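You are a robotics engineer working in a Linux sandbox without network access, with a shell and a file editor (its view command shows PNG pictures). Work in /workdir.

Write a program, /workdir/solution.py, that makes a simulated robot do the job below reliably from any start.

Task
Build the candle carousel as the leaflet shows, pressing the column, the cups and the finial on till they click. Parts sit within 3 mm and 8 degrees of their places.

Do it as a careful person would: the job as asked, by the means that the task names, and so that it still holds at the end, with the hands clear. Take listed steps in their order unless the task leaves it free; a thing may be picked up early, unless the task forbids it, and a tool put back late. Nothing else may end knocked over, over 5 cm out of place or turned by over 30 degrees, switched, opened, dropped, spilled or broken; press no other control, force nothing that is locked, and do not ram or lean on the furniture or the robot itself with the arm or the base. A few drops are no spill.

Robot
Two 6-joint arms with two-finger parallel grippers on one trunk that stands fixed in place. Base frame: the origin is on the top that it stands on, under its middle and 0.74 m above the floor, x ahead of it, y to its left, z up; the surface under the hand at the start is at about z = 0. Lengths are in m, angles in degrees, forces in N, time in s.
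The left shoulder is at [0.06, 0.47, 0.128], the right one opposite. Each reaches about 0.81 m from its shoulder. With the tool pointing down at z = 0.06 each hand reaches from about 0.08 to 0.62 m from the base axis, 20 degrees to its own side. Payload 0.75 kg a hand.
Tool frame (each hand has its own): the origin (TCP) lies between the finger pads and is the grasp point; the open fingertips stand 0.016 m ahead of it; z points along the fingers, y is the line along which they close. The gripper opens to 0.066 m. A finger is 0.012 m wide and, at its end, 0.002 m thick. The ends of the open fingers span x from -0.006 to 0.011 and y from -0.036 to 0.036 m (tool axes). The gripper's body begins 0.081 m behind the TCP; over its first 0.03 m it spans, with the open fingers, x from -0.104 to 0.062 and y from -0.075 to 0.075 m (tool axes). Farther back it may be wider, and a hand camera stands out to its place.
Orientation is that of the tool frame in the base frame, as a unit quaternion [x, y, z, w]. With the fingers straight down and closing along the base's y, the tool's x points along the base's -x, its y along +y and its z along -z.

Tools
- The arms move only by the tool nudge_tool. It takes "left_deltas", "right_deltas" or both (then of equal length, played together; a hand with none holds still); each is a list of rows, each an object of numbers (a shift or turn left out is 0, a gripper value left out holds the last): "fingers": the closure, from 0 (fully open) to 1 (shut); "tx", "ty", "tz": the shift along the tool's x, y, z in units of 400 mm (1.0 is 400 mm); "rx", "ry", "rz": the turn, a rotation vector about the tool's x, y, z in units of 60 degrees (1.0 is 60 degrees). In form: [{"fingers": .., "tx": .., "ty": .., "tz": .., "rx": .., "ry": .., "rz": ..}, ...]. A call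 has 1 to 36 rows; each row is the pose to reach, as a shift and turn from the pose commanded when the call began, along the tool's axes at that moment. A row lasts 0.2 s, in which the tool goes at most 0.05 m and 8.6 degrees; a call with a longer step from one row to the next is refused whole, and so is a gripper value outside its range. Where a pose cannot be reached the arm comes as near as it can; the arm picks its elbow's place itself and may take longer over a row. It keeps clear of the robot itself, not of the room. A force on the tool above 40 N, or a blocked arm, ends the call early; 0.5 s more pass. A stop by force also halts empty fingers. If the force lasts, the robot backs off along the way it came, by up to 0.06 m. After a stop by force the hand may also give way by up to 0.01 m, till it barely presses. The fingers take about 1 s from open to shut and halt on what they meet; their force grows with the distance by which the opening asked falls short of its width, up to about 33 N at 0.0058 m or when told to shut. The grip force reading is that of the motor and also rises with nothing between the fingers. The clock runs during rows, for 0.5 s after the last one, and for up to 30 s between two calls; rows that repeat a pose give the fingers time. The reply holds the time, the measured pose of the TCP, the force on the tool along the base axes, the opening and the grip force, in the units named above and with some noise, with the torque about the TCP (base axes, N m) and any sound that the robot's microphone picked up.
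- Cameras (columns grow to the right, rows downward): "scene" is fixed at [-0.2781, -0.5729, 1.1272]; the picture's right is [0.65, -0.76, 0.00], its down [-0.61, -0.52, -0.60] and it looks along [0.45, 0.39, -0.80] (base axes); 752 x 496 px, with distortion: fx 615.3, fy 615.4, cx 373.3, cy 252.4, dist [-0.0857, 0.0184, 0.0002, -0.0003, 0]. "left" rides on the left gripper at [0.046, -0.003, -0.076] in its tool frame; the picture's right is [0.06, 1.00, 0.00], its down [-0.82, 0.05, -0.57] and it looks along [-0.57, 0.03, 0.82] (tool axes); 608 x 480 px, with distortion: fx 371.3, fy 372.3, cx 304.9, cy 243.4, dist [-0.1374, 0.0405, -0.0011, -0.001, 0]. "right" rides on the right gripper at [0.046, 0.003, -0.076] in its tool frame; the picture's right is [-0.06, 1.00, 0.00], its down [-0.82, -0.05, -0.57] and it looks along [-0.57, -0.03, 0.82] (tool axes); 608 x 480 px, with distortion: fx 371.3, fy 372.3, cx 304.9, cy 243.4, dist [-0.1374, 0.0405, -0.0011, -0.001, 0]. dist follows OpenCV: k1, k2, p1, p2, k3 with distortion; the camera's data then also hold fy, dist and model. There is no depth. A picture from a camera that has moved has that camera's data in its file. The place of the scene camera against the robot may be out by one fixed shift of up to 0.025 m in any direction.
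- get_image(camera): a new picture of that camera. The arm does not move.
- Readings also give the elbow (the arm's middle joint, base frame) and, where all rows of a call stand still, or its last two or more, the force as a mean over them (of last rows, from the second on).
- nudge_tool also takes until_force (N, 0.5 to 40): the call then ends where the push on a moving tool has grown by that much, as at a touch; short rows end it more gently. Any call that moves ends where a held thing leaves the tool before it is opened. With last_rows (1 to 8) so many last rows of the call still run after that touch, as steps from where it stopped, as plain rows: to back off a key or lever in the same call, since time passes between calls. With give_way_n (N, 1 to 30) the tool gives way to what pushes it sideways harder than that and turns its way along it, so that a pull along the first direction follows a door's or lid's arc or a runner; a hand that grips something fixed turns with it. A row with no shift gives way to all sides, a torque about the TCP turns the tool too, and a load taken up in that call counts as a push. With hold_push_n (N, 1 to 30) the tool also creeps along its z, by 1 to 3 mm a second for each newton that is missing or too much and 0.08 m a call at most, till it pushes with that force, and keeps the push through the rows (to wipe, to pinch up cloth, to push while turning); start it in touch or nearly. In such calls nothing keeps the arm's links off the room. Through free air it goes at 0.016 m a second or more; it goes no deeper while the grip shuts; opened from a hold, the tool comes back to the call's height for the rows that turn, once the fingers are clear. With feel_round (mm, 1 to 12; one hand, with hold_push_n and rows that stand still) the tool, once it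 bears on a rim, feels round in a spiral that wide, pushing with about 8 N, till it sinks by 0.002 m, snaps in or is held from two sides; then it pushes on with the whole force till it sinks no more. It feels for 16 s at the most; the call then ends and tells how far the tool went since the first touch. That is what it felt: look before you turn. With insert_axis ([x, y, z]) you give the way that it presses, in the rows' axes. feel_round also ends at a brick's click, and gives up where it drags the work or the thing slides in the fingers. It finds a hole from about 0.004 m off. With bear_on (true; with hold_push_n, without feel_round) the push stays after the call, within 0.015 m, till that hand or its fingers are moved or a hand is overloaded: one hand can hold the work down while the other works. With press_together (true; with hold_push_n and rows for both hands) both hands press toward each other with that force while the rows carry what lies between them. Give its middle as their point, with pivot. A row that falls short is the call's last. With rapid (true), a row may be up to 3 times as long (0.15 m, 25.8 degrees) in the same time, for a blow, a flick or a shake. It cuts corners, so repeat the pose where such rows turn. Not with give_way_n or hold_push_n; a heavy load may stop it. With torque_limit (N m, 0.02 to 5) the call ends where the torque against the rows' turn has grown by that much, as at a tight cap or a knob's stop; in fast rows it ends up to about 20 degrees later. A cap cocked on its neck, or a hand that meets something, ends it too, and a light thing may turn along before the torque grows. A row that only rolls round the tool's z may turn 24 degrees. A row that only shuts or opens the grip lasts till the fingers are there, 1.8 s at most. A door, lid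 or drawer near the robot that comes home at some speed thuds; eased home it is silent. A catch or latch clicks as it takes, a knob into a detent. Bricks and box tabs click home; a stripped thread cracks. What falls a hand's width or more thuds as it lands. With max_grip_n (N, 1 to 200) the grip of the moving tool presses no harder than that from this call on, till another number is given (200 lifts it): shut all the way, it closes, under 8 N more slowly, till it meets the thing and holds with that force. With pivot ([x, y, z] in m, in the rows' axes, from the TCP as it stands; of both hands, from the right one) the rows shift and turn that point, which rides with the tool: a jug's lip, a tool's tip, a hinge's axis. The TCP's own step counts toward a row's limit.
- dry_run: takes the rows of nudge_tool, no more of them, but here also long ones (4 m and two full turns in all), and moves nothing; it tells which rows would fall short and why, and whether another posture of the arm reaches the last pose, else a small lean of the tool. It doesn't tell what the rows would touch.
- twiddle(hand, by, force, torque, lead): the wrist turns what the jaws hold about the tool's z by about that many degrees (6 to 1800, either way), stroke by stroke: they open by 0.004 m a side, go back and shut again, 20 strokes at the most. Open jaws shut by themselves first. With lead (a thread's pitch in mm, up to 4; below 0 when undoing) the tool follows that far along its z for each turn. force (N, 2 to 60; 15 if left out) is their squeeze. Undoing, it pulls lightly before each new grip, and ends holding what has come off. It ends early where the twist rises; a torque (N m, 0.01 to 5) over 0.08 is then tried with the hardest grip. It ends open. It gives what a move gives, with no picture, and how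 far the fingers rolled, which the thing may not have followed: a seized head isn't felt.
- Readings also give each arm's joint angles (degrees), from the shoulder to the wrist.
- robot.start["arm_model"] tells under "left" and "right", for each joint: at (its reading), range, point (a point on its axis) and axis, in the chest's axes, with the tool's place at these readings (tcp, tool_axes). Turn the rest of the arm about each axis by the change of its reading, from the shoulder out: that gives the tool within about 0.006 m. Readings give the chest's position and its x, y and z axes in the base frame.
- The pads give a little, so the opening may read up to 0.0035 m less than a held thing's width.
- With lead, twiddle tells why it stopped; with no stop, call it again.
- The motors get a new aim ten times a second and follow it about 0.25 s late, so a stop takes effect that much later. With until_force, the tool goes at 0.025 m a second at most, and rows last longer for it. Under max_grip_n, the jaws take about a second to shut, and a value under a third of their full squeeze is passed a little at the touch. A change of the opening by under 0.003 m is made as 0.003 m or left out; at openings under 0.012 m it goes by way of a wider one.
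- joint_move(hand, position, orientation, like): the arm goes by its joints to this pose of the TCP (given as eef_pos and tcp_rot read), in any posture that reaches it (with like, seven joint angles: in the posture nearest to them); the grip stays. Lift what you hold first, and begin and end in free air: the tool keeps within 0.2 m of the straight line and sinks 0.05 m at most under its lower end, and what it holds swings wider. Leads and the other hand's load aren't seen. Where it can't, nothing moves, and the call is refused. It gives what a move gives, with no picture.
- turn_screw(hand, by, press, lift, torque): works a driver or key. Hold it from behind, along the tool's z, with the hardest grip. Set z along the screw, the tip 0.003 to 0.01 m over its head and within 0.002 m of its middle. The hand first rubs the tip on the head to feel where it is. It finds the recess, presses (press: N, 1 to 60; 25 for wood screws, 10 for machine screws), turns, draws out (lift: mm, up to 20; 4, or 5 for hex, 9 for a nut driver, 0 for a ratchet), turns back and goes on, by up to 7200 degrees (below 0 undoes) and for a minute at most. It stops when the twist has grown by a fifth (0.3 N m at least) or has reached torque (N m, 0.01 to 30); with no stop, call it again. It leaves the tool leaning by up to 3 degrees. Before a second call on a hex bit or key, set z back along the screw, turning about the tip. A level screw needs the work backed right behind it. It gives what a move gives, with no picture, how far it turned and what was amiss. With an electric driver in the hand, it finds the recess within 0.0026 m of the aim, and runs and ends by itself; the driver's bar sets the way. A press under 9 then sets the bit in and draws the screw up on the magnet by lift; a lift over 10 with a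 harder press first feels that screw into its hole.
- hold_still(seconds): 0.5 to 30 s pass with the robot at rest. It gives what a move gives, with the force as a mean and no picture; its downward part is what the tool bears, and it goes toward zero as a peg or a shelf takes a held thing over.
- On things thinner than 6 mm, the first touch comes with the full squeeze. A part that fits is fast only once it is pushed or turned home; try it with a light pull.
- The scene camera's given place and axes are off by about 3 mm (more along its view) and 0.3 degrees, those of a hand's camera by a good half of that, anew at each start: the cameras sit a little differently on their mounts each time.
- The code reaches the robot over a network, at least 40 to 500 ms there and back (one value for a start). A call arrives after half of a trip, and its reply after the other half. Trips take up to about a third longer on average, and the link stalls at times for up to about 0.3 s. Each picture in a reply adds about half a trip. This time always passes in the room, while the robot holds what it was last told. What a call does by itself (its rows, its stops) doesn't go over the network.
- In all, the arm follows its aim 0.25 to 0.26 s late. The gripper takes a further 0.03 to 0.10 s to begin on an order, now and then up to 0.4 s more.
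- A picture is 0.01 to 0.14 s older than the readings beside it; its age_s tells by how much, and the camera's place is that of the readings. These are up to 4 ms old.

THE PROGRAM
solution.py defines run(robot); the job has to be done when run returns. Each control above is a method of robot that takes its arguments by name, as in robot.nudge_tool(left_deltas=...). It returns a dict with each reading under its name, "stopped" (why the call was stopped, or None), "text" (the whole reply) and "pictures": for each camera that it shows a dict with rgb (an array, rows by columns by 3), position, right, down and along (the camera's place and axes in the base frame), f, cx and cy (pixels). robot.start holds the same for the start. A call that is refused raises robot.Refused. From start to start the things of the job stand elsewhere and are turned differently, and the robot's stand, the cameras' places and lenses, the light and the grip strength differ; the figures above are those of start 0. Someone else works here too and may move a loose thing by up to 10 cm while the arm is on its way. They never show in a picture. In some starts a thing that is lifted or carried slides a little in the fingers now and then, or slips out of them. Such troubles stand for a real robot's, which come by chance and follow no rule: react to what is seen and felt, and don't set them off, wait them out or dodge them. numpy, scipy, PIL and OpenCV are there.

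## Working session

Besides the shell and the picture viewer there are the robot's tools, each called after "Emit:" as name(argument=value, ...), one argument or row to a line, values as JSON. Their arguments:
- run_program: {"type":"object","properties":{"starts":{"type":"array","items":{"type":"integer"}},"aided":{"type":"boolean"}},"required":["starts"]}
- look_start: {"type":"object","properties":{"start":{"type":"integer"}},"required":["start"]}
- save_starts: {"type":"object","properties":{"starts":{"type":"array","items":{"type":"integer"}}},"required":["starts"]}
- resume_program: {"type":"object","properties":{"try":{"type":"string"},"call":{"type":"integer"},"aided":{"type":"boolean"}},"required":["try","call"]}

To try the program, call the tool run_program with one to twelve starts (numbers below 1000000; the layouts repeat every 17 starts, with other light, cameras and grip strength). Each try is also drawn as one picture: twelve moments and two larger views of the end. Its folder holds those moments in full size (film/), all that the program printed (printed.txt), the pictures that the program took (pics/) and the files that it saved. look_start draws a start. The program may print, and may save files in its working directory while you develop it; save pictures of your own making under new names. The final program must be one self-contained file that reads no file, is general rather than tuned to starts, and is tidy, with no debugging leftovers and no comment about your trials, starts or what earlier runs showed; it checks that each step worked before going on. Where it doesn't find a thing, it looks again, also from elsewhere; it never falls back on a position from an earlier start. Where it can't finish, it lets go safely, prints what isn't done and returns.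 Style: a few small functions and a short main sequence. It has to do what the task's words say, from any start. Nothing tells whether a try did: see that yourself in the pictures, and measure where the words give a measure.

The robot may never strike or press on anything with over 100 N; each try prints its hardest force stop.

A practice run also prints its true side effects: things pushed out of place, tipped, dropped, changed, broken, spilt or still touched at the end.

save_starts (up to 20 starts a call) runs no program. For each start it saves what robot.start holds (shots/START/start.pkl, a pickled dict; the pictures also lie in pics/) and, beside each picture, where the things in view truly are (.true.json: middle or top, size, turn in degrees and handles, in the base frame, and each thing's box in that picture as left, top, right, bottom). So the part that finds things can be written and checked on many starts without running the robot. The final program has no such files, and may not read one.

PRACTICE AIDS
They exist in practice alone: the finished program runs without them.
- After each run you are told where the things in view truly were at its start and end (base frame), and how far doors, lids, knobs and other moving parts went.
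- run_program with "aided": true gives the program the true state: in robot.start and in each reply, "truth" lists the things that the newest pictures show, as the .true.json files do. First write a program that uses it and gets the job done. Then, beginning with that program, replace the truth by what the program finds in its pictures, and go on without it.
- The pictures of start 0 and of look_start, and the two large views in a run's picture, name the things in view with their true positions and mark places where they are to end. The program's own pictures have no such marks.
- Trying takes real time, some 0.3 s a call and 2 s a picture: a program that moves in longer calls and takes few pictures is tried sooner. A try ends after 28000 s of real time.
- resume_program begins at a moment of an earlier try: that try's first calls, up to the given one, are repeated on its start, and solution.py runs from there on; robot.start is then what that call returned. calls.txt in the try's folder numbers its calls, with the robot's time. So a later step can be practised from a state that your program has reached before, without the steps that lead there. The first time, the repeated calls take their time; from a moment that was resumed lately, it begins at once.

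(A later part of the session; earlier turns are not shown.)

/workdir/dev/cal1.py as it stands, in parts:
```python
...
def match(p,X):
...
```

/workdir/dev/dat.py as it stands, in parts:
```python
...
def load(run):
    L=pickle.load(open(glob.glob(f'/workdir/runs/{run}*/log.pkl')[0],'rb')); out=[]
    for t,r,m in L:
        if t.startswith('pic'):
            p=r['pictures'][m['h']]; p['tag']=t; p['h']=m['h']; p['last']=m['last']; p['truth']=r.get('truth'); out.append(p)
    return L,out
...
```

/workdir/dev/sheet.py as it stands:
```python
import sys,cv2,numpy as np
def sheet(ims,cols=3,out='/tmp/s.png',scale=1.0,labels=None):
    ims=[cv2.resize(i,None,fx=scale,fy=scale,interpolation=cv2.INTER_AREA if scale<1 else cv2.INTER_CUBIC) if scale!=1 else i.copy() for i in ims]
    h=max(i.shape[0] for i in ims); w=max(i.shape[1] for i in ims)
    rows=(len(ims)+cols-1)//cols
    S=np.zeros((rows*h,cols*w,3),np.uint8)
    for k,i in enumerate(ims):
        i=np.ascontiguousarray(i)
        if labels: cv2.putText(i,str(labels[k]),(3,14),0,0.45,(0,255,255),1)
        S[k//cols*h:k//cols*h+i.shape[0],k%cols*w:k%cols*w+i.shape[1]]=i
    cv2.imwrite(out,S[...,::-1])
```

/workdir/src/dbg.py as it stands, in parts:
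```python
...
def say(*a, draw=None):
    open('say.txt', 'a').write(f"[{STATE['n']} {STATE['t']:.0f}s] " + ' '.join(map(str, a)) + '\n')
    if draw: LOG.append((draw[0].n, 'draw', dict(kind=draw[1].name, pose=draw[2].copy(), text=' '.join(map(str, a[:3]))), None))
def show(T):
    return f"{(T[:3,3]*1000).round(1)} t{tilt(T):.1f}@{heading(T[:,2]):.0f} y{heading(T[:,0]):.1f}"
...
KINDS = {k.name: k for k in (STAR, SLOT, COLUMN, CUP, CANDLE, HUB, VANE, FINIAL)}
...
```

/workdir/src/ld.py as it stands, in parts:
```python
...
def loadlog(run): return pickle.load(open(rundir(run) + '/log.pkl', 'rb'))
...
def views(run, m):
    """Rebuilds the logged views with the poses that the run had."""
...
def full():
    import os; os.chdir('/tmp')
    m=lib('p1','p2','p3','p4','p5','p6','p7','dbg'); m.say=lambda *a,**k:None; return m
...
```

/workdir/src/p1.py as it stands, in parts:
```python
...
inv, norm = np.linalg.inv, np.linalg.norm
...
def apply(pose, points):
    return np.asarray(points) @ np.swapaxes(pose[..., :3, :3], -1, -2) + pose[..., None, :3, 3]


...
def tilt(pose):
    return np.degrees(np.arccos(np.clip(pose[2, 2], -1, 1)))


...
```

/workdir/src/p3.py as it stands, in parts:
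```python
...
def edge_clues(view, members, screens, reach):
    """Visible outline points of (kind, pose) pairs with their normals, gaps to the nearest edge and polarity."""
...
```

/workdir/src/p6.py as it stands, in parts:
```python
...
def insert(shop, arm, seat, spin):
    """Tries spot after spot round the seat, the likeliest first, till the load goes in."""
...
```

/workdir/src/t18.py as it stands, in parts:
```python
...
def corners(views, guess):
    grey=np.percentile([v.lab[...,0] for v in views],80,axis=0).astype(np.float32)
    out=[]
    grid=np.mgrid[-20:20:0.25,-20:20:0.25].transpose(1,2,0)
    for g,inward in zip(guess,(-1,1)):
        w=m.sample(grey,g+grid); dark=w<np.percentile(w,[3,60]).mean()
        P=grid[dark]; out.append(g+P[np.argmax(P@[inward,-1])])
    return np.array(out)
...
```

```bash
cd /workdir/src; cat p2.py p3.py
```

```text
# ------------------------------------------------------------------ shapes

def box(xs, ys, zs):
    """Corners of a box given in millimetres."""
    return np.array(list(itertools.product(xs, ys, zs))) * MM


def lathe(*profile):
    """Convex pieces of a turned part given as (height, radius) in millimetres."""
    rings = [ring(radius * MM, height * MM, 32) for height, radius in profile]
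    return [np.r_[low, high] for low, high in zip(rings, rings[1:])]


def skin(pieces, pitch):
    """Points spread over the faces of convex pieces."""
    points = []
    for piece in pieces:
        for corners in piece[ConvexHull(piece, qhull_options="QJ").simplices]:
            count = int(norm(corners - np.roll(corners, 1, 0), axis=1).max() / pitch) + 1
            shares = [(a, b, count - a - b) for a in range(count + 1) for b in range(count + 1 - a)]
            points.append(np.array(shares) @ corners / count)
    points = np.concatenate(pieces + points)
    return points[np.unique((points / pitch).round(), axis=0, return_index=True)[1]]


FINGER = np.r_[box((-3, 8.5), (0, 2), (16,)), box((-22, 28), (2, 26), (-46,)), box((-17, 23), (2, 30), (-72,))]
FINGERTIPS = box((8.2,), (33, -33), (16,))
FINGER_SKIN = np.r_[FINGER, skin([FINGER], 5 * MM)]
HAND_SKIN = skin([box((-18, 22), (-75, 75), (-98, -72)), box((-36, 18), (-25, 25), (-135, -85)),
                  np.r_[box((-104,), (-28, 28), (-96,)), box((-114,), (-28, 28), (-119,)),
                        box((-70, -36), (-28, 28), (-141, -110))],
                  box((22, 62), (-12, 12), (-95, -70)), box((-33, 33), (-35, 35), (-230, -130))], 12 * MM)
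FOREARM_SKIN = skin([box((-32, 32), (-35, 35), (-40, 330))], 16 * MM)


def both_fingers(points, opening):
    return [(points + [0, opening / 2, 0]) * [1, side, 1] for side in (1, -1)]


def patch(radius, height):
    return ring(radius * MM, height * MM, 24)


def lying(*tilts):
    return tuple((lean, 0, 0) for lean in tilts)


@dataclass(eq=False)
class Kind:
    """What one kind of part looks like, in a frame at the middle of its seat with z up."""
    name: str
    colour: tuple                                   # hue, saturation and brightness ranges
    body: list                                      # convex pieces of that colour
    trim: list = field(default_factory=list)        # convex pieces of other colours
    bright: list = field(default_factory=list)      # flat patches that show brighter than their rim
    dark: list = field(default_factory=list)        # flat patches that show darker than their rim
    period: float = 0                               # turn after which it looks the same; 0 if round
    rests: tuple = ((0, 0, 0),)                     # tilt, spin and height of the ways in which the kit holds it
    tumbles: tuple = ()                             # the same for all ways in which it can lie on a flat top

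    def __post_init__(self):
        self.pieces = self.body + self.trim
        self.corners, self.skin = np.concatenate(self.pieces), skin(self.pieces, 6 * MM)
        self.middle = (np.concatenate(self.body).min(0) + np.concatenate(self.body).max(0)) / 2


BOARD = 0.012
PIN_TOPS = np.r_[[[0, 0, 0.036]], ring(0.084, 0.030, 5)]
HUB_HOLES = [turn("z", 30 + 60 * k) @ shift(0.031, 0, 0.018) for k in range(6)]
PEG_HOLE = box((-3.6, 3.6), (-3.6, 3.6), (-1.5, -1.6))
WALNUT = (10, 27, 0.4, 1, 0.12)
STAR_POINT = np.concatenate([box((x,), (-y, y), (21,)) for x, y in [(0, 0), (50.1, 36.4), (107, 14.8), (113.8, 5.9)]])
BLADE = np.concatenate([box((x,), (-y, y), (-0.7, 0.7))
                        for x, y in [(5.6, 6.2), (74.9, 22.3), (80.5, 19.7), (84.7, 10.7), (86.5, 3.6)]])

STAR = Kind("star base", WALNUT, [apply(turn("z", 72 * k), STAR_POINT) for k in range(5)],
            bright=[patch(4 if k == 0 else 3, 0) + top for k, top in enumerate(PIN_TOPS)], period=72)
COLUMN = Kind("column", (25, 41, 0.42, 0.85, 0.3),
              lathe((0, 21), (9.7, 21), (16, 15), (26.3, 9.2), (49.8, 12.5), (85.5, 8.5), (133.7, 8.5),
                    (139.4, 10.4), (146.2, 5.4)),
              lathe((146.2, 1.5), (175.8, 1.5), (180, 0.3)), rests=lying(94.4), tumbles=lying(94.4, 0))
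CUP = Kind("cup", (15, 65, 0.55, 1, 0.2),
           lathe((0, 12.1), (12, 12.1)) + lathe((12, 19), (13.4, 19)) + lathe((13.4, 9.9), (29, 9.9)),
           dark=[patch(8.4, 29)], rests=lying(0, 60), tumbles=lying(0, 60, 120, 180))
CANDLE = Kind("candle", (-12, 9, 0.5, 1, 0.25), lathe((0, 7), (62, 7), (70, 2)), lathe((70, 1), (78, 1)),
              rests=((0, 0, 0.008),), tumbles=lying(90, 0))
HUB = Kind("hub", WALNUT, lathe((0, 41.7), (17, 41.7)) + lathe((17, 9), (34, 9)), lathe((34, 3), (42, 3)),
           bright=[patch(3, 42)], dark=[apply(hole, PEG_HOLE) for hole in HUB_HOLES], period=60, tumbles=lying(0, 147))
VANE = Kind("vane", (38, 65, 0.15, 0.52, 0.6),
            [box((-5.6, 5.6), (-5.6, 5.6), (0, 23.1)), apply(shift(z=0.0076) @ turn("x", 30), BLADE)],
            [box((-3.25, 3.25), (-3.25, 3.25), (-16, 0))], period=360, rests=((0, 0, 0.011),),
            tumbles=((90, 100, 0), (90, -100, 0)))
SLOT = Kind("rack slot", VANE.colour, [PEG_HOLE], dark=[PEG_HOLE], period=90)
FINIAL = Kind("finial", (41, 62, 0.5, 1, 0.5), lathe((0, 8.9), (9.1, 9), (16.1, 11), (20.4, 10.7), (43.3, 1.2)),
              rests=lying(82.6), tumbles=lying(82.6, 0, 112.5))


# ------------------------------------------------------------------ vision

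UNKNOWN, FAMILIAR = (6, 6, 5, 8, 8, 12), (3, 3, 2, 3, 3, 4)     # how far poses may be out, in mm and degrees


class View:
    """A hand camera's picture, freed of lens distortion, with the camera's true pose."""

    SIZE = np.array([656, 512])

    def __init__(self, picture, arm):
        self.arm, self.given, self.read = arm, camera_pose(picture), arm.read_pose()
        self.pose, self.focal = arm.true_camera(self.given), picture["f"]
        lens = np.array([[self.focal, 0, picture["cx"]], [0, picture["fy"], picture["cy"]], [0, 0, 1]])
        ideal = np.array([[self.focal, 0, self.SIZE[0] / 2], [0, self.focal, self.SIZE[1] / 2], [0, 0, 1]])
        maps = cv2.initUndistortRectifyMap(lens, np.array(picture["dist"]), None, ideal, self.SIZE, cv2.CV_32FC1)
        self.rgb = cv2.remap(picture["rgb"], *maps, cv2.INTER_CUBIC, borderMode=cv2.BORDER_REPLICATE)
        self.clear = cv2.remap(np.ones(picture["rgb"].shape[:2], np.uint8), *maps, cv2.INTER_NEAREST)
        smooth = cv2.GaussianBlur(self.rgb, (0, 0), 0.7).astype(np.float32) / 255
        self.lab = cv2.cvtColor(smooth, cv2.COLOR_RGB2LAB) * np.float32([0.4, 1, 1])
        self.hsv, self.likenesses = cv2.cvtColor(smooth, cv2.COLOR_RGB2HSV), {}
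        for finger in both_fingers(FINGER, arm.read("opening")):
            self.hide(apply(self.pose @ inv(arm.lens()), finger))

    def silhouette(self, piece):
        return cv2.convexHull(np.clip(self.project(piece), -2000, 2000).round().astype(np.int32))

    def hide(self, piece):
        cv2.fillConvexPoly(self.clear, self.silhouette(piece), 0)
        cv2.polylines(self.clear, [self.silhouette(piece)], True, 0, 8)

    def cover(self, pieces):
        """For each pixel, the top of the highest piece that it shows."""
        tops = np.full(self.clear.shape, -1, np.float32)
        for piece in sorted(pieces, key=lambda piece: piece[:, 2].max()):
            if apply(inv(self.pose), piece)[:, 2].min() > 0.01:
                cv2.fillConvexPoly(tops, self.silhouette(piece), float(piece[:, 2].max()))
        return tops

    def at(self, image, pixels):
        x, y = np.moveaxis(np.clip(pixels, 0, self.SIZE - 1).round().astype(int), -1, 0)
        return image[y, x]

    def shows(self, pixels):
        return (self.at(self.clear, pixels) > 0) & np.all((pixels > 3) & (pixels < self.SIZE - 4), -1)

    def likeness(self, kind):
        """How much each pixel has the colour of that kind of part, from 0 to 1."""
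        if kind not in self.likenesses:
            hue_low, hue_high, pale, vivid, dim = kind.colour
            hue, saturation, value = wrap(self.hsv[..., 0]), self.hsv[..., 1], self.hsv[..., 2]
            inside = [(hue - hue_low) / 6, (hue_high - hue) / 6, (saturation - pale) / 0.15,
                      (vivid - saturation) / 0.15 + (vivid == 1), (value - dim) / 0.15]
            self.likenesses[kind] = np.clip(np.min(inside, axis=0) + 0.5, 0, 1).astype(np.float32)
        return self.likenesses[kind]

    def project(self, points):
        local = (points - self.pose[:3, 3]) @ self.pose[:3, :3]
        return local[..., :2] / np.maximum(local[..., 2:], 0.005) * self.focal + self.SIZE / 2

    def project_held(self, points):
        return self.project(apply(self.pose @ inv(self.arm.lens()), points))

    def on_plane(self, pixels, z):
        rays = np.c_[(pixels - self.SIZE / 2) / self.focal, np.ones(len(pixels))] @ self.pose[:3, :3].T
        return self.pose[:3, 3] + rays * (z - self.pose[2, 3]) / np.minimum(rays[:, 2:], -1e-6)


def pin_spots(view):
    """Middles of the small bright spots that lie on reddish wood."""
    red, green, blue = np.moveaxis(view.rgb.astype(np.float32), 2, 0)
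    excess = green - cv2.morphologyEx(cv2.GaussianBlur(green, (0, 0), 1), cv2.MORPH_OPEN, np.ones((23, 23)))
    peak = cv2.dilate(cv2.GaussianBlur(excess, (0, 0), 1.5), np.ones((21, 21)))
    bright = (excess > 0.55 * peak) & (peak > 35) & (red > 0.95 * blue)
    count, labels, stats, centres = cv2.connectedComponentsWithStats(bright.astype(np.uint8))
    wood = (red > 1.2 * green) & (view.clear > 0)
    spots = []
    for label in range(1, count):
        width, height, area = stats[label, 2:]
        if 12 < area < 500 and area > 0.45 * max(width, height) ** 2:
            spot = (labels == label).astype(np.uint8)
            around = cv2.dilate(spot, np.ones((13, 13))) > cv2.dilate(spot, np.ones((7, 7)))
            if wood[around].mean() > 0.7:
                spots.append(centres[label])
    return np.reshape(spots, (-1, 2))


def fingertip_offset(views):
    """How far the open fingers, which show dark in all views of their camera, are from where they are taken to be."""
    grey = np.percentile([view.lab[..., 0] for view in views], 80, axis=0).astype(np.float32)
    window, corners = np.mgrid[-22:22:0.25, -22:22:0.25].T, []
    for guess, inward in zip(views[0].project_held(FINGERTIPS), (-1, 1)):
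        levels = sample(grey, guess + window)
        dark = window[levels < np.percentile(levels, [3, 60]).mean()]
        corners.append(guess + dark[np.argmax(dark @ [inward, -1])])
    fit = least_squares(lambda offset: (views[0].project_held(FINGERTIPS + offset) - corners).ravel(), np.zeros(3))
    return fit.x if abs(fit.fun).max() < 2 and norm(fit.x) < 5 * MM else np.zeros(3)


def sample(image, pixels):
    pixels = pixels.astype(np.float32)
    return cv2.remap(image, pixels[..., 0], pixels[..., 1], cv2.INTER_LINEAR, borderMode=cv2.BORDER_REPLICATE)


def outline(view, pieces, gap=3.0):
    """Points on the rim that these convex pieces show together, with its outward normals in the picture."""
    points, normals, hulls = [np.zeros((0, 3))], [np.zeros((0, 2))], []
    for corners in pieces:
        pixels = np.clip(view.project(corners), -2000, 2000)
        starts = cv2.convexHull(pixels.astype(np.float32), returnPoints=False).ravel()
        ends = np.roll(starts, -1)
        sides = pixels[ends] - pixels[starts]
        lengths = norm(sides, axis=1) + 1e-9
        outward = sides[:, ::-1] * [1, -1] / lengths[:, None]
        hulls.append((outward, (outward * pixels[starts]).sum(1)))
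        along = np.arange(gap / 2, lengths.sum(), gap)
        side = np.searchsorted(lengths.cumsum(), along)
        rest = ((lengths.cumsum()[side] - along) / lengths[side])[:, None]
        points.append(corners[starts[side]] * rest + corners[ends[side]] * (1 - rest))
        normals.append(outward[side])
    points, normals = np.concatenate(points), np.concatenate(normals)
    beyond = view.project(points) + 0.7 * normals
    free = np.ones(len(points), bool)
    for outward, offsets in hulls:
        free &= (beyond @ outward.T - offsets).max(1) > 0
    return points[free], normals[free]


def find_edges(view, likeness, points, normals, polarity, reach):
    """How far out the best edge lies from each outline point, in pixels, and how strong it is."""
    offsets = np.arange(-reach - 2, reach + 2.1, 0.5)
    lines = view.project(points)[:, None] + normals[:, None] * offsets[:, None]
    colours, alike, offsets = sample(view.lab, lines), sample(likeness, lines), offsets[2:-2]
    change = colours[:, :-4] - colours[:, 4:]
    strength = np.maximum(polarity * change[..., 0], 0) if polarity else norm(change, axis=2)
    favour = np.exp(-0.4 * (offsets / reach) ** 2) * (1 if polarity else 1 + 0.8 * (alike[:, :-4] - alike[:, 4:]))
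    best, rows = np.clip((strength * favour).argmax(1), 2, len(offsets) - 3), np.arange(len(points))
    before, peak, after = (strength[rows, best + step] for step in (-2, 0, 2))
    return offsets[best] + np.clip(0.5 * (before - after) / np.minimum(before - 2 * peak + after, -1e-6), -1, 1), peak


def edge_clues(view, members, screens, reach):
    """Visible outline points of (kind, pose) pairs with their normals, gaps to the nearest edge and polarity."""
    cover = view.cover(screens + [piece for kind, pose in members for piece in placed(pose, kind.pieces)])
    clues, total = [np.zeros((0, 8))], 1
    for kind, pose in members:
        for pieces, polarity in [(kind.pieces, 0), (kind.bright, 1), (kind.dark, -1)]:
            points, normals = outline(view, placed(pose, pieces))
            pixels = view.project(points)
            shown = view.shows(pixels) & (view.at(cover, pixels + 2.5 * normals) < points[:, 2] + 1.5 * MM)
            points, normals, total = points[shown], normals[shown], total + len(points)
            if len(points):
                gaps, strengths = find_edges(view, view.likeness(kind), points, normals, polarity, reach)
                clues.append(np.c_[points, normals, gaps, strengths, np.full(len(gaps), polarity)])
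    return np.concatenate(clues), total


def fit_outlines(views, members, frame, spread, reaches, screens=(), mark_weight=1):
    """Finds the motion that lays the outlines of (kind, pose) pairs on the edges in the pictures.

    spread tells how far they may be out: shifts in millimetres and turns in degrees about the frame's axes.
    Gives the motion, the share of the visible outline that was found, and the share that is visible."""
    spread, state = np.array(spread) * [MM, MM, MM, 1, 1, 1], np.zeros(7)

    def change(values):
        return frame @ motion(values[:6] * spread) @ inv(frame)

    for reach in reaches:
        nudges = np.array([change(state + 0.01 * unit) for unit in np.eye(7)[:6]]) @ inv(change(state))
        moved, rows, total = [(kind, change(state) @ pose) for kind, pose in members], [], 0
        for view in views:
            clues, count = edge_clues(view, moved, list(screens), reach)
            points, normals, gaps, strengths, marks = np.split(clues, [3, 5, 6, 7], axis=1)
            slopes = ((view.project(apply(nudges, points)) - view.project(points)) * normals).sum(2).T / 0.01
            rows.append(np.c_[slopes, 0.3 * (marks == 0), gaps, (strengths > 2.5) * np.where(marks, mark_weight, 1)])
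            total += count
        slopes, gaps, weights = np.split(np.concatenate(rows), [7, 8], axis=1)
        gaps, weights, step = gaps[:, 0] - slopes[:, 6] * state[6], weights[:, 0], np.zeros(7)
        for width in np.linspace(reach, 0.4 * reach, 5):
            trust = weights / (1 + ((gaps - slopes @ step) / width) ** 2) ** 2 / (0.7 * reach) ** 2
            step = np.linalg.solve(slopes.T * trust @ slopes + np.eye(7), slopes.T * trust @ gaps - state)
        state += step
    found = (abs(gaps - slopes @ step) < 1) & (weights > 0)
    return change(state), found.sum() / max(len(found), 20), len(found) / total


def fit_pose(views, kind, pose, spread, reaches=(8, 5, 3, 2, 2), screens=()):
    """Fits one part about its middle; gives its pose and the shares of its outline found and visible."""
    middle = shift(*apply(pose, [kind.middle])[0])
    change, share, shown = fit_outlines(views, [(kind, pose)], middle, spread, reaches, screens)
    return change @ pose, share, shown


def at_rest(kind, rest, yaw):
    """The pose of a part that lies in one of its ways with its middle over the origin."""
    lean, spin, height = rest
    pose = turn("z", yaw) @ turn("y", lean) @ turn("z", spin) @ shift(*-kind.middle)
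    return shift(z=height - apply(pose, kind.corners)[:, 2].min()) @ pose


def guesses(view, kind, rests, floor):
    """Rough poses at which the part's outline encloses its colour, the best first."""
    likeness, found = view.likeness(kind), []
    patches = cv2.morphologyEx(((likeness > 0.5) & (view.clear > 0)).astype(np.uint8), cv2.MORPH_OPEN, np.ones((3, 3)))
    _, labels, stats, centres = cv2.connectedComponentsWithStats(cv2.dilate(patches, np.ones((5, 5))))
    rests = [at_rest(kind, rest, yaw) for rest in rests
             for yaw in np.arange(0, 360 if rest[0] % 180 else kind.period or 1, 10)]
    for label in 1 + np.flatnonzero(stats[1:, 4] > 250):
        seeds = np.argwhere(labels[::3, ::3] == label)[:, ::-1] * 3.0
        for rest in rests:
            height = floor + apply(rest, [kind.middle])[0, 2]
            centre = view.on_plane(centres[[label]], height)[0]
            if norm(centre - view.pose[:3, 3]) > 0.55:
                break
            points, normals = outline(view, placed(shift(*centre[:2], floor) @ rest, kind.body))
            picks = np.linspace(0, len(points) - 1, 40).astype(int)
            rim = seeds[:, None] + view.project(points[picks]) - centres[label]
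            shown = view.shows(rim)
            contrast = sample(likeness, rim - 3 * normals[picks]) - sample(likeness, rim + 4 * normals[picks])
            scores = (contrast * shown).sum(1) / np.maximum(shown.sum(1), 32)
            for best in np.argsort(-scores)[:30]:
                if scores[best] > 0.35:
                    found.append((scores[best], shift(*view.on_plane(seeds[[best]], height)[0, :2], floor) @ rest))
    return distinct(kind, found, 0.8)


def distinct(kind, scored, alike=-2):
    """Of (score, pose) pairs, the best ones that lie apart or whose axes are less alike than this."""
    kept = []
    for score, pose in sorted(scored, key=lambda pair: -pair[0]):
        if all(norm(apply(pose - other, [kind.middle])[0, :2]) > 0.025 or pose[:3, 2] @ other[:3, 2] < alike
               for _, other in kept):
            kept.append((score, pose))
    return kept


def sightings(view, kind, rests, floor=0.009):
    """(score, pose) of each part of one kind that a picture seems to show."""
    found = []
    for score, guess in guesses(view, kind, rests, floor)[:14]:
        pose, share, shown = fit_pose([view], kind, guess, UNKNOWN)
        if share > 0.6 and shown > 0.5:
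            found.append((share * shown + 0.3 * score, pose))
    return found


def confirmed(views, kind, found):
    """Poses of the sightings that hold up in all pictures which show them, the surest first."""
    poses = []
    for score, pose in distinct(kind, found):
        shares = np.array([view.shows(view.project(apply(pose, kind.corners))).mean() for view in views])
        seeing = [view for view, share in zip(views, shares) if share >= min(0.6, shares.max())]
        pose, share, _ = fit_pose(seeing, kind, pose, UNKNOWN, reaches=(10, 8, 5, 3, 2, 2))
        share = max(share, np.mean([fit_pose([view], kind, pose, FAMILIAR, (2,))[1] for view in seeing]) - 0.15)
        if share > 0.6 and score + share > 1.4:
            poses.append((score + share, pose))
    return [pose for _, pose in distinct(kind, poses)]
```

```bash
cd /workdir/src; export OMP_NUM_THREADS=1; cat > /workdir/src/ls1.py <<'E'
"""ls1.py run [n]: loose parts at the last checkpoint before n"""
from ld import *
m=full()
for a in sys.argv[1:]:
    run,_,n=a.partition(':'); n=int(n or 99999)
    e=[e for e in loadlog(run) if e[1]=='checkpoint' and e[0]<=n][-1]; d=e[2]
    print(run,e[0],'star',m.show(d['star']),[(k,m.show(p)) for k,p in d['loose'] if m.tilt(p)>20 or k!='vane'],d['loads'] and [l and l[0] for l in d['loads']])
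E
python ls1.py 030_start410 030_start411:1275 030_start415:1300 030_start416:1400 030_start424:1300 030_start424; python dr.py 030_start410 1339f 1342f 030_start411 1272f 2>&1 | tail -3;  cd ..; ./sy 030_start411 1251 1340 'examine|host'
```

```text
030_start410 1410 star [334.  -42.7  13.2] t0.2@125 y-0.0 [('finial', '[531.4  49.7  16.9] t81.1@-11 y-10.8')] [None, None]
030_start411 1272 star [274.8 -92.7  12.8] t0.2@162 y0.2 [('finial', '[ 383.5 -190.2   23.1] t84.1@-130 y-129.6')] [None, None]
030_start415 1293 star [324.  -45.2  12.2] t0.1@144 y-0.3 [('finial', '[475.   34.5  22. ] t83.8@99 y99.4'), ('vane', '[322.9 193.   20.4] t100.3@176 y86.8')] [None, None]
030_start416 1400 star [330.6   7.4  12.2] t0.2@164 y-0.3 [('finial', '[482.4  64.1  23.5] t84.8@80 y80.2'), ('vane', '[336.8 170.1  46.4] t98.7@180 y89.9')] [None, None]
030_start424 1299 star [332.9  13.1  12.1] t0.2@123 y1.0 [('finial', '[433.1 117.8  22.7] t82.8@47 y46.6')] [None, None]
030_start424 2465 star [333.4  13.   12. ] t0.2@99 y1.0 [('finial', '[547.5 165.3  16.7] t107.5@119 y-61.4'), ('vane', '[ 408.9 -221.3   47.6] t47.0@59 y-2.3'), ('vane', '[ 444.3 -215.    34.6] t89.6@-172 y-82.4')] [None, None]
1251 ['heard: thud']
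1251 SETBACK dropped finial
1269 search [0.4 -0.2 0] 0 [] 
1272 search [0.4 -0.2 0] 3 [] 
1272 detour inf 101 0
1272 SHOVE finial right [383 -190 23] t84@-130 y-129 tool [403 -192 34] t150@120 y120 [-60 -49 0]
1282 SETBACK a finial lay where no hand could take it
1297 search [0.4 -0.3 0] 0 [] 
1300 search [0.4 -0.3 0] 3 [] 
1300 MOVE finial right from [328 -205 32] t110@-109 y70 to [274 -92 219] t2.1@125 y86 True lean -60
1304 refit finial 0.98 [1.2 0.2 -2.5] [329 -205 30] t108@-109 y70
1307 refit finial 0.94 [-0.1 0.2 0.4] [329 -205 30] t108@-109 y68
1313 grasp err [-0.3 -0.6 0] [1.2, 0.0, 0.1] [24 3.7 145 102 33 -139]
1316 hold finial 0.93 1 open 0.02 [0.7 0.5 0] [-1 1 -1.6]
1316 to [274 -92 219] t2.1@125 y86 True
1319 ['right hand out of reach, approached as far as the arm can: row 3 (row 3: joint 6 at its end (1 is at the shoulder); short by 0.01 m and 0.0 degrees)
1319 SETBACK the right arm fell short: out of reach
1321 SETBACK it found no way there; nothing moved
1323 SETBACK it found no way there; nothing moved
1325 SETBACK it found no way there; nothing moved
1327 SETBACK it found no way there; nothing moved
1329 SETBACK it found no way there; nothing moved
1329 GIVEN UP finial
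```

View /tmp/a.png

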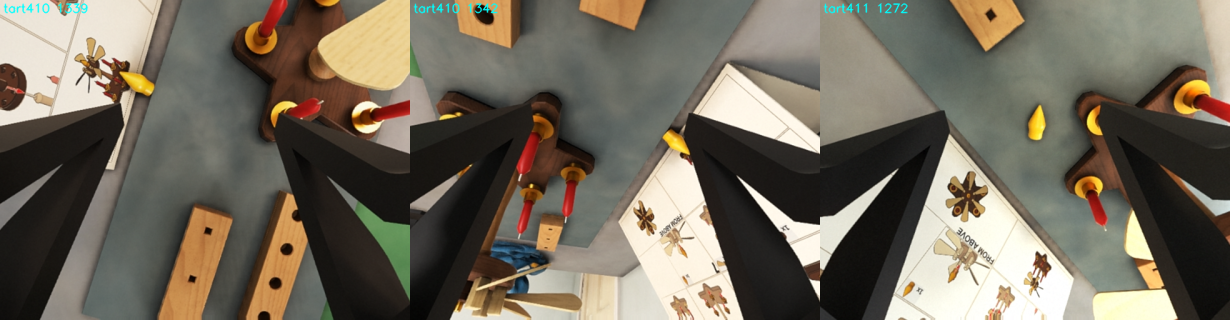

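```bash
cd /workdir; for d in runs/02[3-9]* runs/030*; do grep -H -E "left the tool|not in the hand" $d/say.txt | grep SETBACK | sed -e 's/runs.//; s/.say.txt//' | while read l; do n=$(echo "$l" | sed -E 's/.*\[([0-9]+) .*/\1/'); k=$(awk -v n=$n '{x=substr($1,2)+0} x<=n && /MOVE/{m=$4" at "$1$2; c++} END{print c, m}' $d/say.txt); echo "$l :: $k" | cut -c1-200; done; done; ./sy 030_start413 862 945 'down'
```

```text
025_start366:[1142 1808s] SETBACK the right arm fell short: stopped in row 1 (right hand): the held thing left the tool; the commanded pose is now the measured one :: 20 finial at [10991744s]
025_start366:[1240 1956s] SETBACK the left arm fell short: stopped in row 1 (left hand): the held thing left the tool; the commanded pose is now the measured one :: 21 finial at [11571844s]
025_start369:[997 1720s] SETBACK the left arm fell short: stopped in row 2 (left hand): the held thing left the tool; the commanded pose is now the measured one :: 20 finial at [9031581s]
027_start376:[643 938s] SETBACK the right arm fell short: stopped in row 7 (right hand): the held thing left the tool; the commanded pose is now the measured one :: 13 hub at [625908s]
027_start380:[1053 1494s] SETBACK the left arm fell short: stopped in row 16 (left hand): the held thing left the tool; the commanded pose is now the measured one :: 20 vane at [10381467s]
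027_start381:[348 531s] SETBACK the right arm fell short: stopped in row 6 (right hand): the held thing left the tool; the commanded pose is now the measured one :: 6 cup at [334509s]
027_start383:[113 232s] SETBACK the left arm fell short: stopped in row 5 (left hand): the held thing left the tool; the commanded pose is now the measured one :: 1 column at [101208s]
029_start391:[185 366s] SETBACK the left arm fell short: stopped in row 5 (left hand): the held thing left the tool; the commanded pose is now the measured one :: 3 cup at [171340s]
029_start395:[383 635s] SETBACK the right arm fell short: stopped in row 8 (right hand): the held thing left the tool; the commanded pose is now the measured one :: 7 cup at [367610s]
029_start398:[203 373s] SETBACK the right arm fell short: stopped in row 7 (right hand): the held thing left the tool; the commanded pose is now the measured one :: 3 cup at [191352s]
029_start406:[342 569s] SETBACK the right arm fell short: stopped in row 9 (right hand): the held thing left the tool; the commanded pose is now the measured one :: 6 cup at [325544s]
030_start420:[205 410s] SETBACK the right arm fell short: stopped in row 6 (right hand): the held thing left the tool; the commanded pose is now the measured one :: 3 cup at [194391s]
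862 DROP vane [421 -291 124] t8.0@74 y16
863 SETBACK dropped vane
876 host star base 0.83 0.64 [-1.1 -0.3 -0.9] [323 11 12] t0.1@-76 y-0.1 1
876 examine candle 0.89 0.80 [-0.5 1.4 -0.4] 1.1
876 examine candle 0.98 0.59 [0.1 -2 -0.2] 1.0
876 examine candle 0.95 0.57 [-0.3 0.4 -0.1] 0.4
876 examine candle 0.90 0.75 [0 -0.1 -0.7] 0.5
876 examine candle 0.95 0.36 [-0.2 -0.1 0.1] 1.3
876 host hub 0.69 0.72 [0.8 -0.1 1.3] [323 11 186] t3.0@-149 y5.7 1
876 examine vane 0.12 0.86 [-0 -4.1 0.2] 2.1
876 examine vane 0.21 0.76 [4.1 -0.4 -1] 1.6
876 examine vane 0.19 0.65 [1.6 2.4 -1.1] 6.5
876 examine vane 0.83 0.82 [0.6 1.3 -0.1] 5.3
876 examine vane 0.24 0.75 [0.3 -2.1 4.4] 2.6
876 examine vane 0.17 0.73 [7.8 -4.5 -0.3] 0.8
882 search [0.4 -0.3 0] 0 [] ['[477 -159 35] t91@-160 y-70']
884 search [0.4 -0.3 0] 3 [] ['[476 -161 34] t91@-159 y-69']
884 MOVE vane right from [397 -227 41] t4.2@22 y-0.5 to [348 28 206] t0.5@-176 y35 True lean 30
887 refit vane 0.88 [-0.3 -1.5 -1] [397 -229 40] t3.3@33 y0.1
890 refit vane 0.85 [1.4 -0.2 -1.1] [399 -229 39] t3.5@35 y-0.2
894 grasp err [-0.4 0.8 -0.8] [-0.4, -0.3, 1.5] [45 7.7 116 -31 41 66]
897 hold vane 0.60 40 open 0.0097 [-0.2 -0.1 -0.2] [0 -1 -0.1]
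897 to [348 28 206] t0.5@-176 y35 True
899 hold vane 0.62 40 open 0.0097 [0.2 -0.1 -0.7] [0 0.5 -0.2]
899 host hub 0.52 0.10 [0.9 -0.9 0.1] [324 10 186] t1.7@178 y5.9 30
902 hold vane 0.51 40 open 0.0097 [-0.3 0.1 0.6] [-0.1 -1.5 0.2]
902 host hub 0.32 0.19 [-0.4 -0.2 0.5] [324 10 187] t2.1@-106 y90 30
902 SETBACK the hub is not where it was
914 host star base 0.80 0.56 [0 -0.8 0.4] [323 10 12] t0.1@-83 y-0.1 1
914 examine candle 0.90 0.73 [-0 -0.2 -0.3] 0.5
914 examine candle 0.88 0.74 [0 -1.1 0.2] 0.8
914 examine candle 0.93 0.74 [-0.1 -0 -0.7] 0.5
914 examine candle 0.97 0.34 [0.5 2.5 -0.1] 1.8
914 examine candle 0.94 0.32 [0.5 2 -0.1] 2.2
914 host hub 0.68 0.67 [-1.2 1.4 0] [323 11 187] t2.4@-133 y70 11
914 examine vane 0.16 0.81 [2.9 7.7 -3.6] 3.8
914 examine vane 0.06 0.54 [1.1 1.2 0.6] 0.3
914 examine vane 0.04 0.75 [0.9 -3.5 -0.1] 0.3
914 examine vane 0.99 0.61 [0.4 0.1 -0] 0.8
914 examine vane 0.11 0.74 [0.8 -0.6 -0.4] 0.4
914 examine vane 0.17 0.84 [-1.9 4.9 5.2] 4.2
917 hold vane 0.65 40 open 0.0099 [-0.4 0.1 0.1] [-0.2 -1.9 0.1]
917 to [317 41 205] t2.2@159 y100 True
921 hold vane 0.42 40 open 0.0101 [2.4 0 -0.7] [0 2.6 0]
921 host hub 0.24 0.38 [1.4 -0.1 -0.5] [324 11 186] t4.1@150 y174 30
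921 SETBACK the hub is not where it was
932 host star base 0.87 0.56 [0 0.1 -0.4] [323 10 12] t0.1@-99 y-0.0 1
932 examine candle 0.96 0.68 [-2.2 1.7 -0.3] 2.0
932 examine candle 0.98 0.50 [0.1 -0.5 0] 1.0
932 examine candle 0.98 0.74 [-0.3 -0.1 -0.2] 0.8
932 examine candle 0.95 0.68 [-0.7 -0.5 -0.4] 0.9
932 examine candle 0.81 0.22 [-2 1.1 -0.7] 1.1
932 host hub 0.72 0.75 [1 0.3 -0.2] [324 11 186] t2.6@-108 y67 1
932 examine vane 0.41 0.55 [0.4 -1.7 7.8] 8.9
932 examine vane 0.14 0.84 [2.5 -0.9 -0.6] 1.0
932 examine vane 0.07 0.88 [0.6 0.8 0.7] 0.9
932 examine vane 0.81 0.81 [0.3 -0 0] 0.4
932 examine vane 0.10 0.70 [1.8 -2.1 -0.8] 0.3
932 examine vane 0.21 0.90 [1 -1.8 -1.9] 1.4
936 hold vane 0.42 40 open 0.0097 [1.9 -0.1 -4.1] [-0.1 11 -0.2]
936 to [397 -227 40] t2.6@-1 y-0.5 True
939 hold vane 0.53 40 open 0.0097 [1.4 0 -2.1] [-0.3 7.6 -0.3]
939 host rack slot 0.12 0.98 [-0.1 0 -0] [397 -227 40] t0.0@0 y-0.5 1
939 SETBACK the rack slot is not where it was
```

```bash
cd /workdir/src; export OMP_NUM_THREADS=1; python dr.py 030_start413 890f 897f 899f 902f 917f 921f 936f 939f 2>&1 | tail -3
```

```text
(no output)
```

View /tmp/a.png

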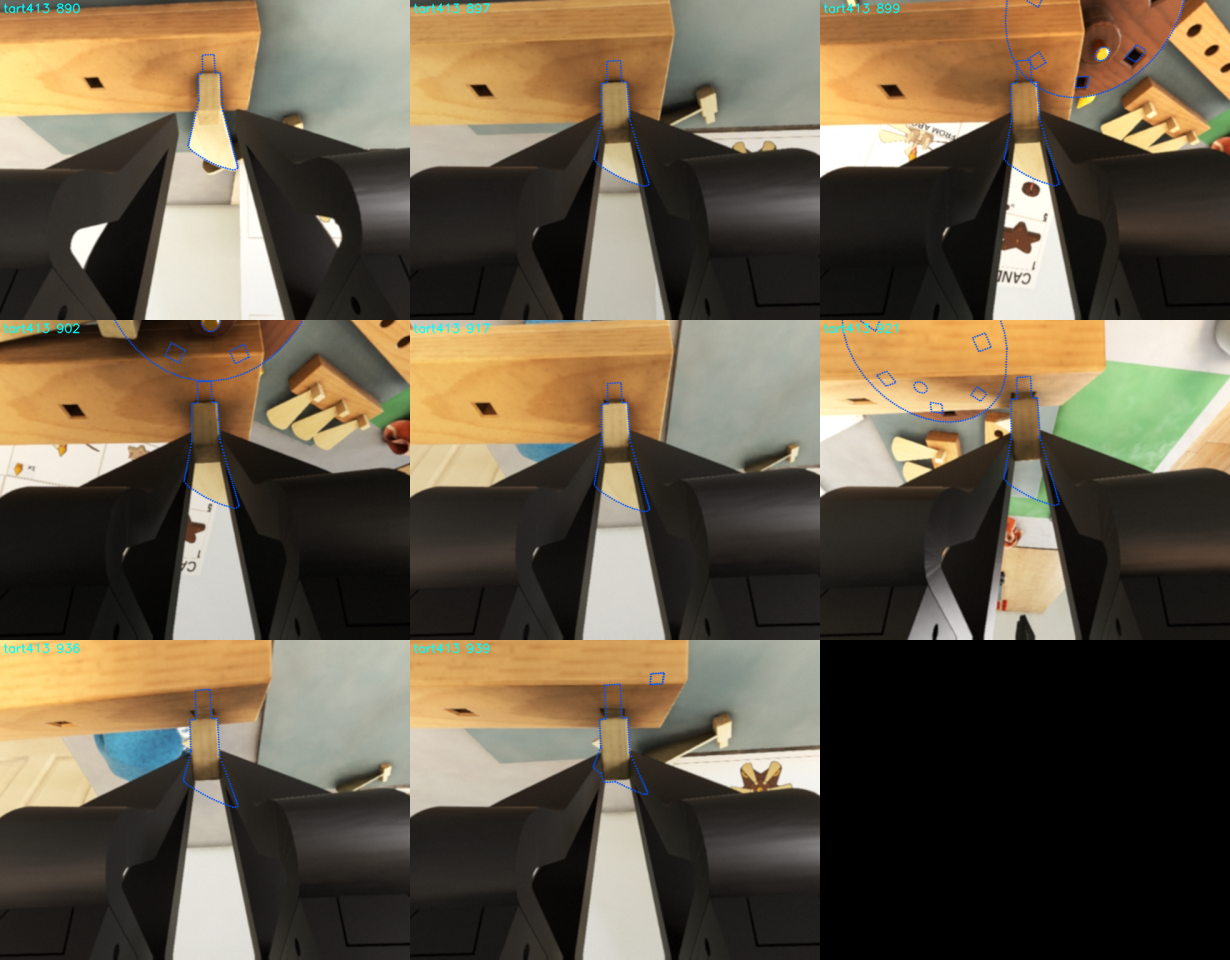

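```bash
cd /workdir/src; export OMP_NUM_THREADS=1; cat > /tmp/q.py <<'E'
import sys; sys.path.insert(0,'/workdir/src')
from ld import *
L=loadlog('030_start411')
for e in L:
    if 1316<=e[0]<=1323:
        if e[1]=='sent': print(e[0],'sent',e[2]['by'],e[2]['aim'],e[2]['q'])
        elif e[1] in('nudge_tool','joint_move'): print(e[0],e[1],len(e[2].get('right_deltas',[])),e[3].get('right_joint angles'),e[3]['right_eef_pos'],e[3]['stopped'])
E
python /tmp/q.py; grep -n -E "^(131[6-9]|132[0-2])" ../runs/030_start411/calls.txt | cut -c1-420; grep -h "1319 " ../runs/030_start411/say.txt | cut -c1-700; python - <<'E'
import pickle
s=pickle.load(open('/workdir/shots/0/start.pkl','rb'))
for j in s['arm_model']['right']['joints'] if 'joints' in s['arm_model']['right'] else [s['arm_model']['right']]: print(j)
E
grep -h "out of reach" /workdir/runs/02[3-9]*/say.txt /workdir/runs/030*/say.txt | grep NOTE | cut -c1-260
```

```text
1317 nudge_tool 16 [25.6, -27.9, 0.0, 115.1, 37.9, 28.5, -128.6] [0.3871, -0.2483, 0.3696] None
1318 nudge_tool 16 [67.9, -72.6, 0.0, 135.2, -31.2, 92.1, -145.2] [0.1821, -0.4439, 0.2574] None
1319 nudge_tool 13 [61.7, -72.5, 0.0, 135.1, -36.8, 92.2, -153.1] [0.1957, -0.4698, 0.2677] None
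1320 nudge_tool 2 [61.7, -72.5, 0.0, 135.0, -36.3, 91.8, -153.2] [0.1956, -0.4676, 0.2678] None
1322 nudge_tool 2 [61.7, -72.5, 0.0, 135.0, -36.3, 91.8, -153.2] [0.1956, -0.4675, 0.268] None
1316:1316 2079.4 s get_image
1317:1317 2085.2 s nudge_tool
1318:1318 2089.2 s nudge_tool
1319:1319 2090.9 s nudge_tool
1320:1320 2092.0 s nudge_tool
1321:1321 2093.4 s nudge_tool
1322:1322 2094.7 s nudge_tool
[1319 2091s] NOTE nudge_tool  ['right hand out of reach, approached as far as the arm can: row 3 (row 3: joint 6 at its end (1 is at the shoulder); short by 0.01 m and 0.0 degrees)']
[1319 2091s] SETBACK the right arm fell short: out of reach
[1319 2091s] checkpoint
{'at': [40.24, 5.86, 0.0, 82.93, 0.02, 92.48, 39.96], 'range': [[-175.0, 175.0], [-104.0, 70.0], [0.0, 0.0], [2.0, 178.0], [-175.0, 175.0], [-105.0, 126.0], [-175.0, 175.0]], 'point': [[0.06, -0.47, -0.048], [0.06, -0.47, 0.0], [0.06, -0.47, 0.0], [0.1286, -0.4119, 0.2924], [0.2812, -0.2828, 0.2966], [0.3576, -0.2182, 0.2987], [0.3558, -0.2197, 0.194]], 'axis': [[0.0, 0.0, 1.0], [-0.646, 0.7634, 0.0], [0.0, 0.0, 0.0], [-0.646, 0.7634, 0.0], [0.7632, 0.6458, 0.021], [-0.646, 0.7634, 0.0003], [-0.0172, -0.0141, -0.9998]], 'slides': [False, False, False, False, False, False, False], 'tcp': [0.3542, -0.221, 0.099], 'tool_axes': [[-0.9999, -0.004, 0.0164], [-0.0042, 0.9999, -0.014], [-0.0164, -0.0141, -0.9998]]}
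[1319 2091s] NOTE nudge_tool  ['right hand out of reach, approached as far as the arm can: row 3 (row 3: joint 6 at its end (1 is at the shoulder); short by 0.01 m and 0.0 degrees)']
```

```bash
cd /workdir/src; export OMP_NUM_THREADS=1; cat > t47.py <<'E'
"""share of the foot's outline in the first picture after a lift"""
from ld import *
import re
m=full()
res={'vane':[],'candle':[]}
for d in sorted(glob.glob('/workdir/runs/029*')+glob.glob('/workdir/runs/030*')):
    run=d.split('/')[-1]; L=loadlog(run); V=views(run,m); first=False; ns=[]
    for l in open(d+'/say.txt'):
        g=re.match(r'\[(\d+) \d+s\] (\w+) (\w+)',l)
        if not g: continue
        if g[2]=='grasp': first=True
        if g[2]=='hold' and first:
            first=False
            if g[3] in res: ns.append((int(g[1]),float(l.split()[4])))
    for n,sh in ns:
        v=V.n(n); dr=[e[2] for e in L if e[1]=='draw' and e[0]==n][0]; k=m.KINDS[dr['kind']]
        clues,_=m.edge_clues(v,[(k,dr['pose'])],[],3)
        z=m.apply(m.inv(dr['pose']),clues[:,:3])[:,2]; foot=z<k.corners[:,2].min()+0.012
        good=(abs(clues[foot,5])<1.5)&(clues[foot,6]>2.5)
        res[k.name].append((good.mean() if foot.any() else np.nan,foot.sum(),sh,run[-3:],n))
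for k,r in res.items():
    print(k,len(r),'nan',sum(np.isnan(x[0]) for x in r)); r=[x for x in r if not np.isnan(x[0])]
    print([ (round(a,2),int(b),c,d,e) for a,b,c,d,e in sorted(r)[:10]], np.percentile([x[0] for x in r],[10,50]))
E
python t47.py | sed 's/np.float64//g'
```

```text
vane 131 nan 0
[((0.02), 44, 0.63, '424', 1152), ((0.04), 28, 0.6, '413', 897), ((0.09), 47, 0.65, '424', 1191), ((0.33), 12, 0.89, '394', 890), ((0.37), 43, 0.82, '391', 843), ((0.42), 12, 0.87, '397', 956), ((0.45), 22, 0.81, '422', 1051), ((0.5), 12, 0.87, '410', 1096), ((0.56), 39, 0.8, '411', 800), ((0.58), 12, 0.82, '415', 949)] [0.6 0.8]
candle 110 nan 0
[((0.95), 39, 0.95, '395', 506), ((0.97), 31, 0.96, '402', 558), ((1.0), 28, 0.9, '410', 636), ((1.0), 29, 0.86, '420', 560), ((1.0), 29, 0.9, '415', 638), ((1.0), 29, 0.91, '392', 709), ((1.0), 29, 0.93, '422', 656), ((1.0), 29, 0.94, '398', 638), ((1.0), 29, 0.97, '418', 619), ((1.0), 29, 0.97, '422', 718)] [1. 1.]
```

```bash
cd /workdir/src; export OMP_NUM_THREADS=1; ../sy 030_start424 1135 1220 'examine|host|down|search'; python dr.py 030_start424 1145f 1152f 1191f 030_start394 2>&1 | tail -3; python dr.py 030_start424 1152f 1191f 029_start394 890f 029_start391 843f 030_start422 1051f 030_start411 800f| tail -3;  cat > /tmp/q.py <<'E'
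import sys; sys.path.insert(0,'/workdir/src')
from ld import *
m=full()
L=loadlog('030_start411')
for e in L:
    if 1313<=e[0]<=1320:
        if e[1]=='sent': print(e[0],'sent',e[2]['by'],e[2]['aim'],e[2]['q'])
        elif e[1] in('nudge_tool','joint_move'): print(e[0],e[1],len(e[2].get('right_deltas',[])),e[3].get('right_joint angles'))
E
python /tmp/q.py
```

```text
1136 detour 3.8613612985311514 101 120
1136 MOVE vane right from [355 -117 26] t34@34 y-38 to [410 -224 40] t2.6@0 y0.3 True lean 60
1142 refit vane 0.71 [0.9 1.4 -2.9] [356 -115 23] t36@37 y-39
1145 refit vane 0.55 [-0.3 -0.4 -0.5] [356 -116 22] t36@38 y-38
1149 grasp err [-1 0.5 -1.1] [-0.7, -1.9, 0.8] [45 16 107 19 33 -18]
1152 hold vane 0.63 40 open 0.0109 [-1.4 0.1 -1.6] [1 -1.1 -0.2]
1152 to [410 -224 40] t2.6@0 y0.3 True
1153 DROP vane [364 -134 94] t30@40 y-31
1154 SETBACK dropped vane
1178 detour 4.2646588633558515 101 120
1178 MOVE vane right from [368 -116 24] t29@25 y-43 to [410 -224 40] t2.6@0 y0.3 True lean 60
1182 refit vane 0.70 [-0 0.8 -1.4] [368 -115 23] t36@32 y-44
1185 refit vane 0.66 [0.7 0.9 -1.2] [369 -114 22] t36@33 y-44
1188 grasp err [0.1 -0.1 -0.3] [-1.1, -2.5, 1.0] [45 17 105 15 32 -9.5]
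1191 hold vane 0.65 40 open 0.0109 [-0.2 0.3 -1.3] [0.3 2.5 0.2]
1191 to [410 -224 40] t2.6@0 y0.3 True
1193 hold vane 0.58 40 open 0.0109 [-1.7 0.2 0.8] [-0.2 0.7 0.2]
1196 hold vane 0.59 40 open 0.0109 [0.3 0.3 -0.5] [0.1 1.1 0.5]
1196 hover [0 0] [-0.9 0.3 26] [9.5 17 117 75 66 -127]
1209 end [0.4 1.8 8.1] 16 False
1210 touch vane True [-0.4 -0.3]
1212 MOVE vane right from [410 -225 40] t2.6@0 y0.2 to [330 -17 205] t2.5@-135 y-93 True lean 30
1215 refit vane 0.24 [2.8 3.7 2] [412 -222 42] t1.3@7 y-7.3
1215 SETBACK a vane is not where it was
    def rundir(run): return sorted(glob.glob(f'/workdir/runs/{run}*'))[0]
                            ~~~~~~~~~~~~~~~~~~~~~~~~~~~~~~~~~~~~~~~~~~^^^
IndexError: list index out of range
1313 nudge_tool 2 [24.3, 4.3, 0.0, 145.5, 105.4, 32.1, -139.1]
1313 sent correct [  24.4    4.1  144.9  105.2   32.5 -138.6] [  24.8    3.7  145.4  102.8   33.9 -139.4]
1314 nudge_tool 2 [24.4, 4.3, 0.0, 145.5, 105.9, 32.1, -139.1]
1315 nudge_tool 7 [24.6, -4.3, 0.0, 142.9, 86.8, 31.2, -117.4]
1315 sent follow [  24.8   -5.2  142.1   87.7   31.4 -117.9] [  25.    -5.   142.8   84.4   32.9 -117.9]
1317 nudge_tool 16 [25.6, -27.9, 0.0, 115.1, 37.9, 28.5, -128.6]
1318 nudge_tool 16 [67.9, -72.6, 0.0, 135.2, -31.2, 92.1, -145.2]
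1319 nudge_tool 13 [61.7, -72.5, 0.0, 135.1, -36.8, 92.2, -153.1]
1320 nudge_tool 2 [61.7, -72.5, 0.0, 135.0, -36.3, 91.8, -153.2]
```

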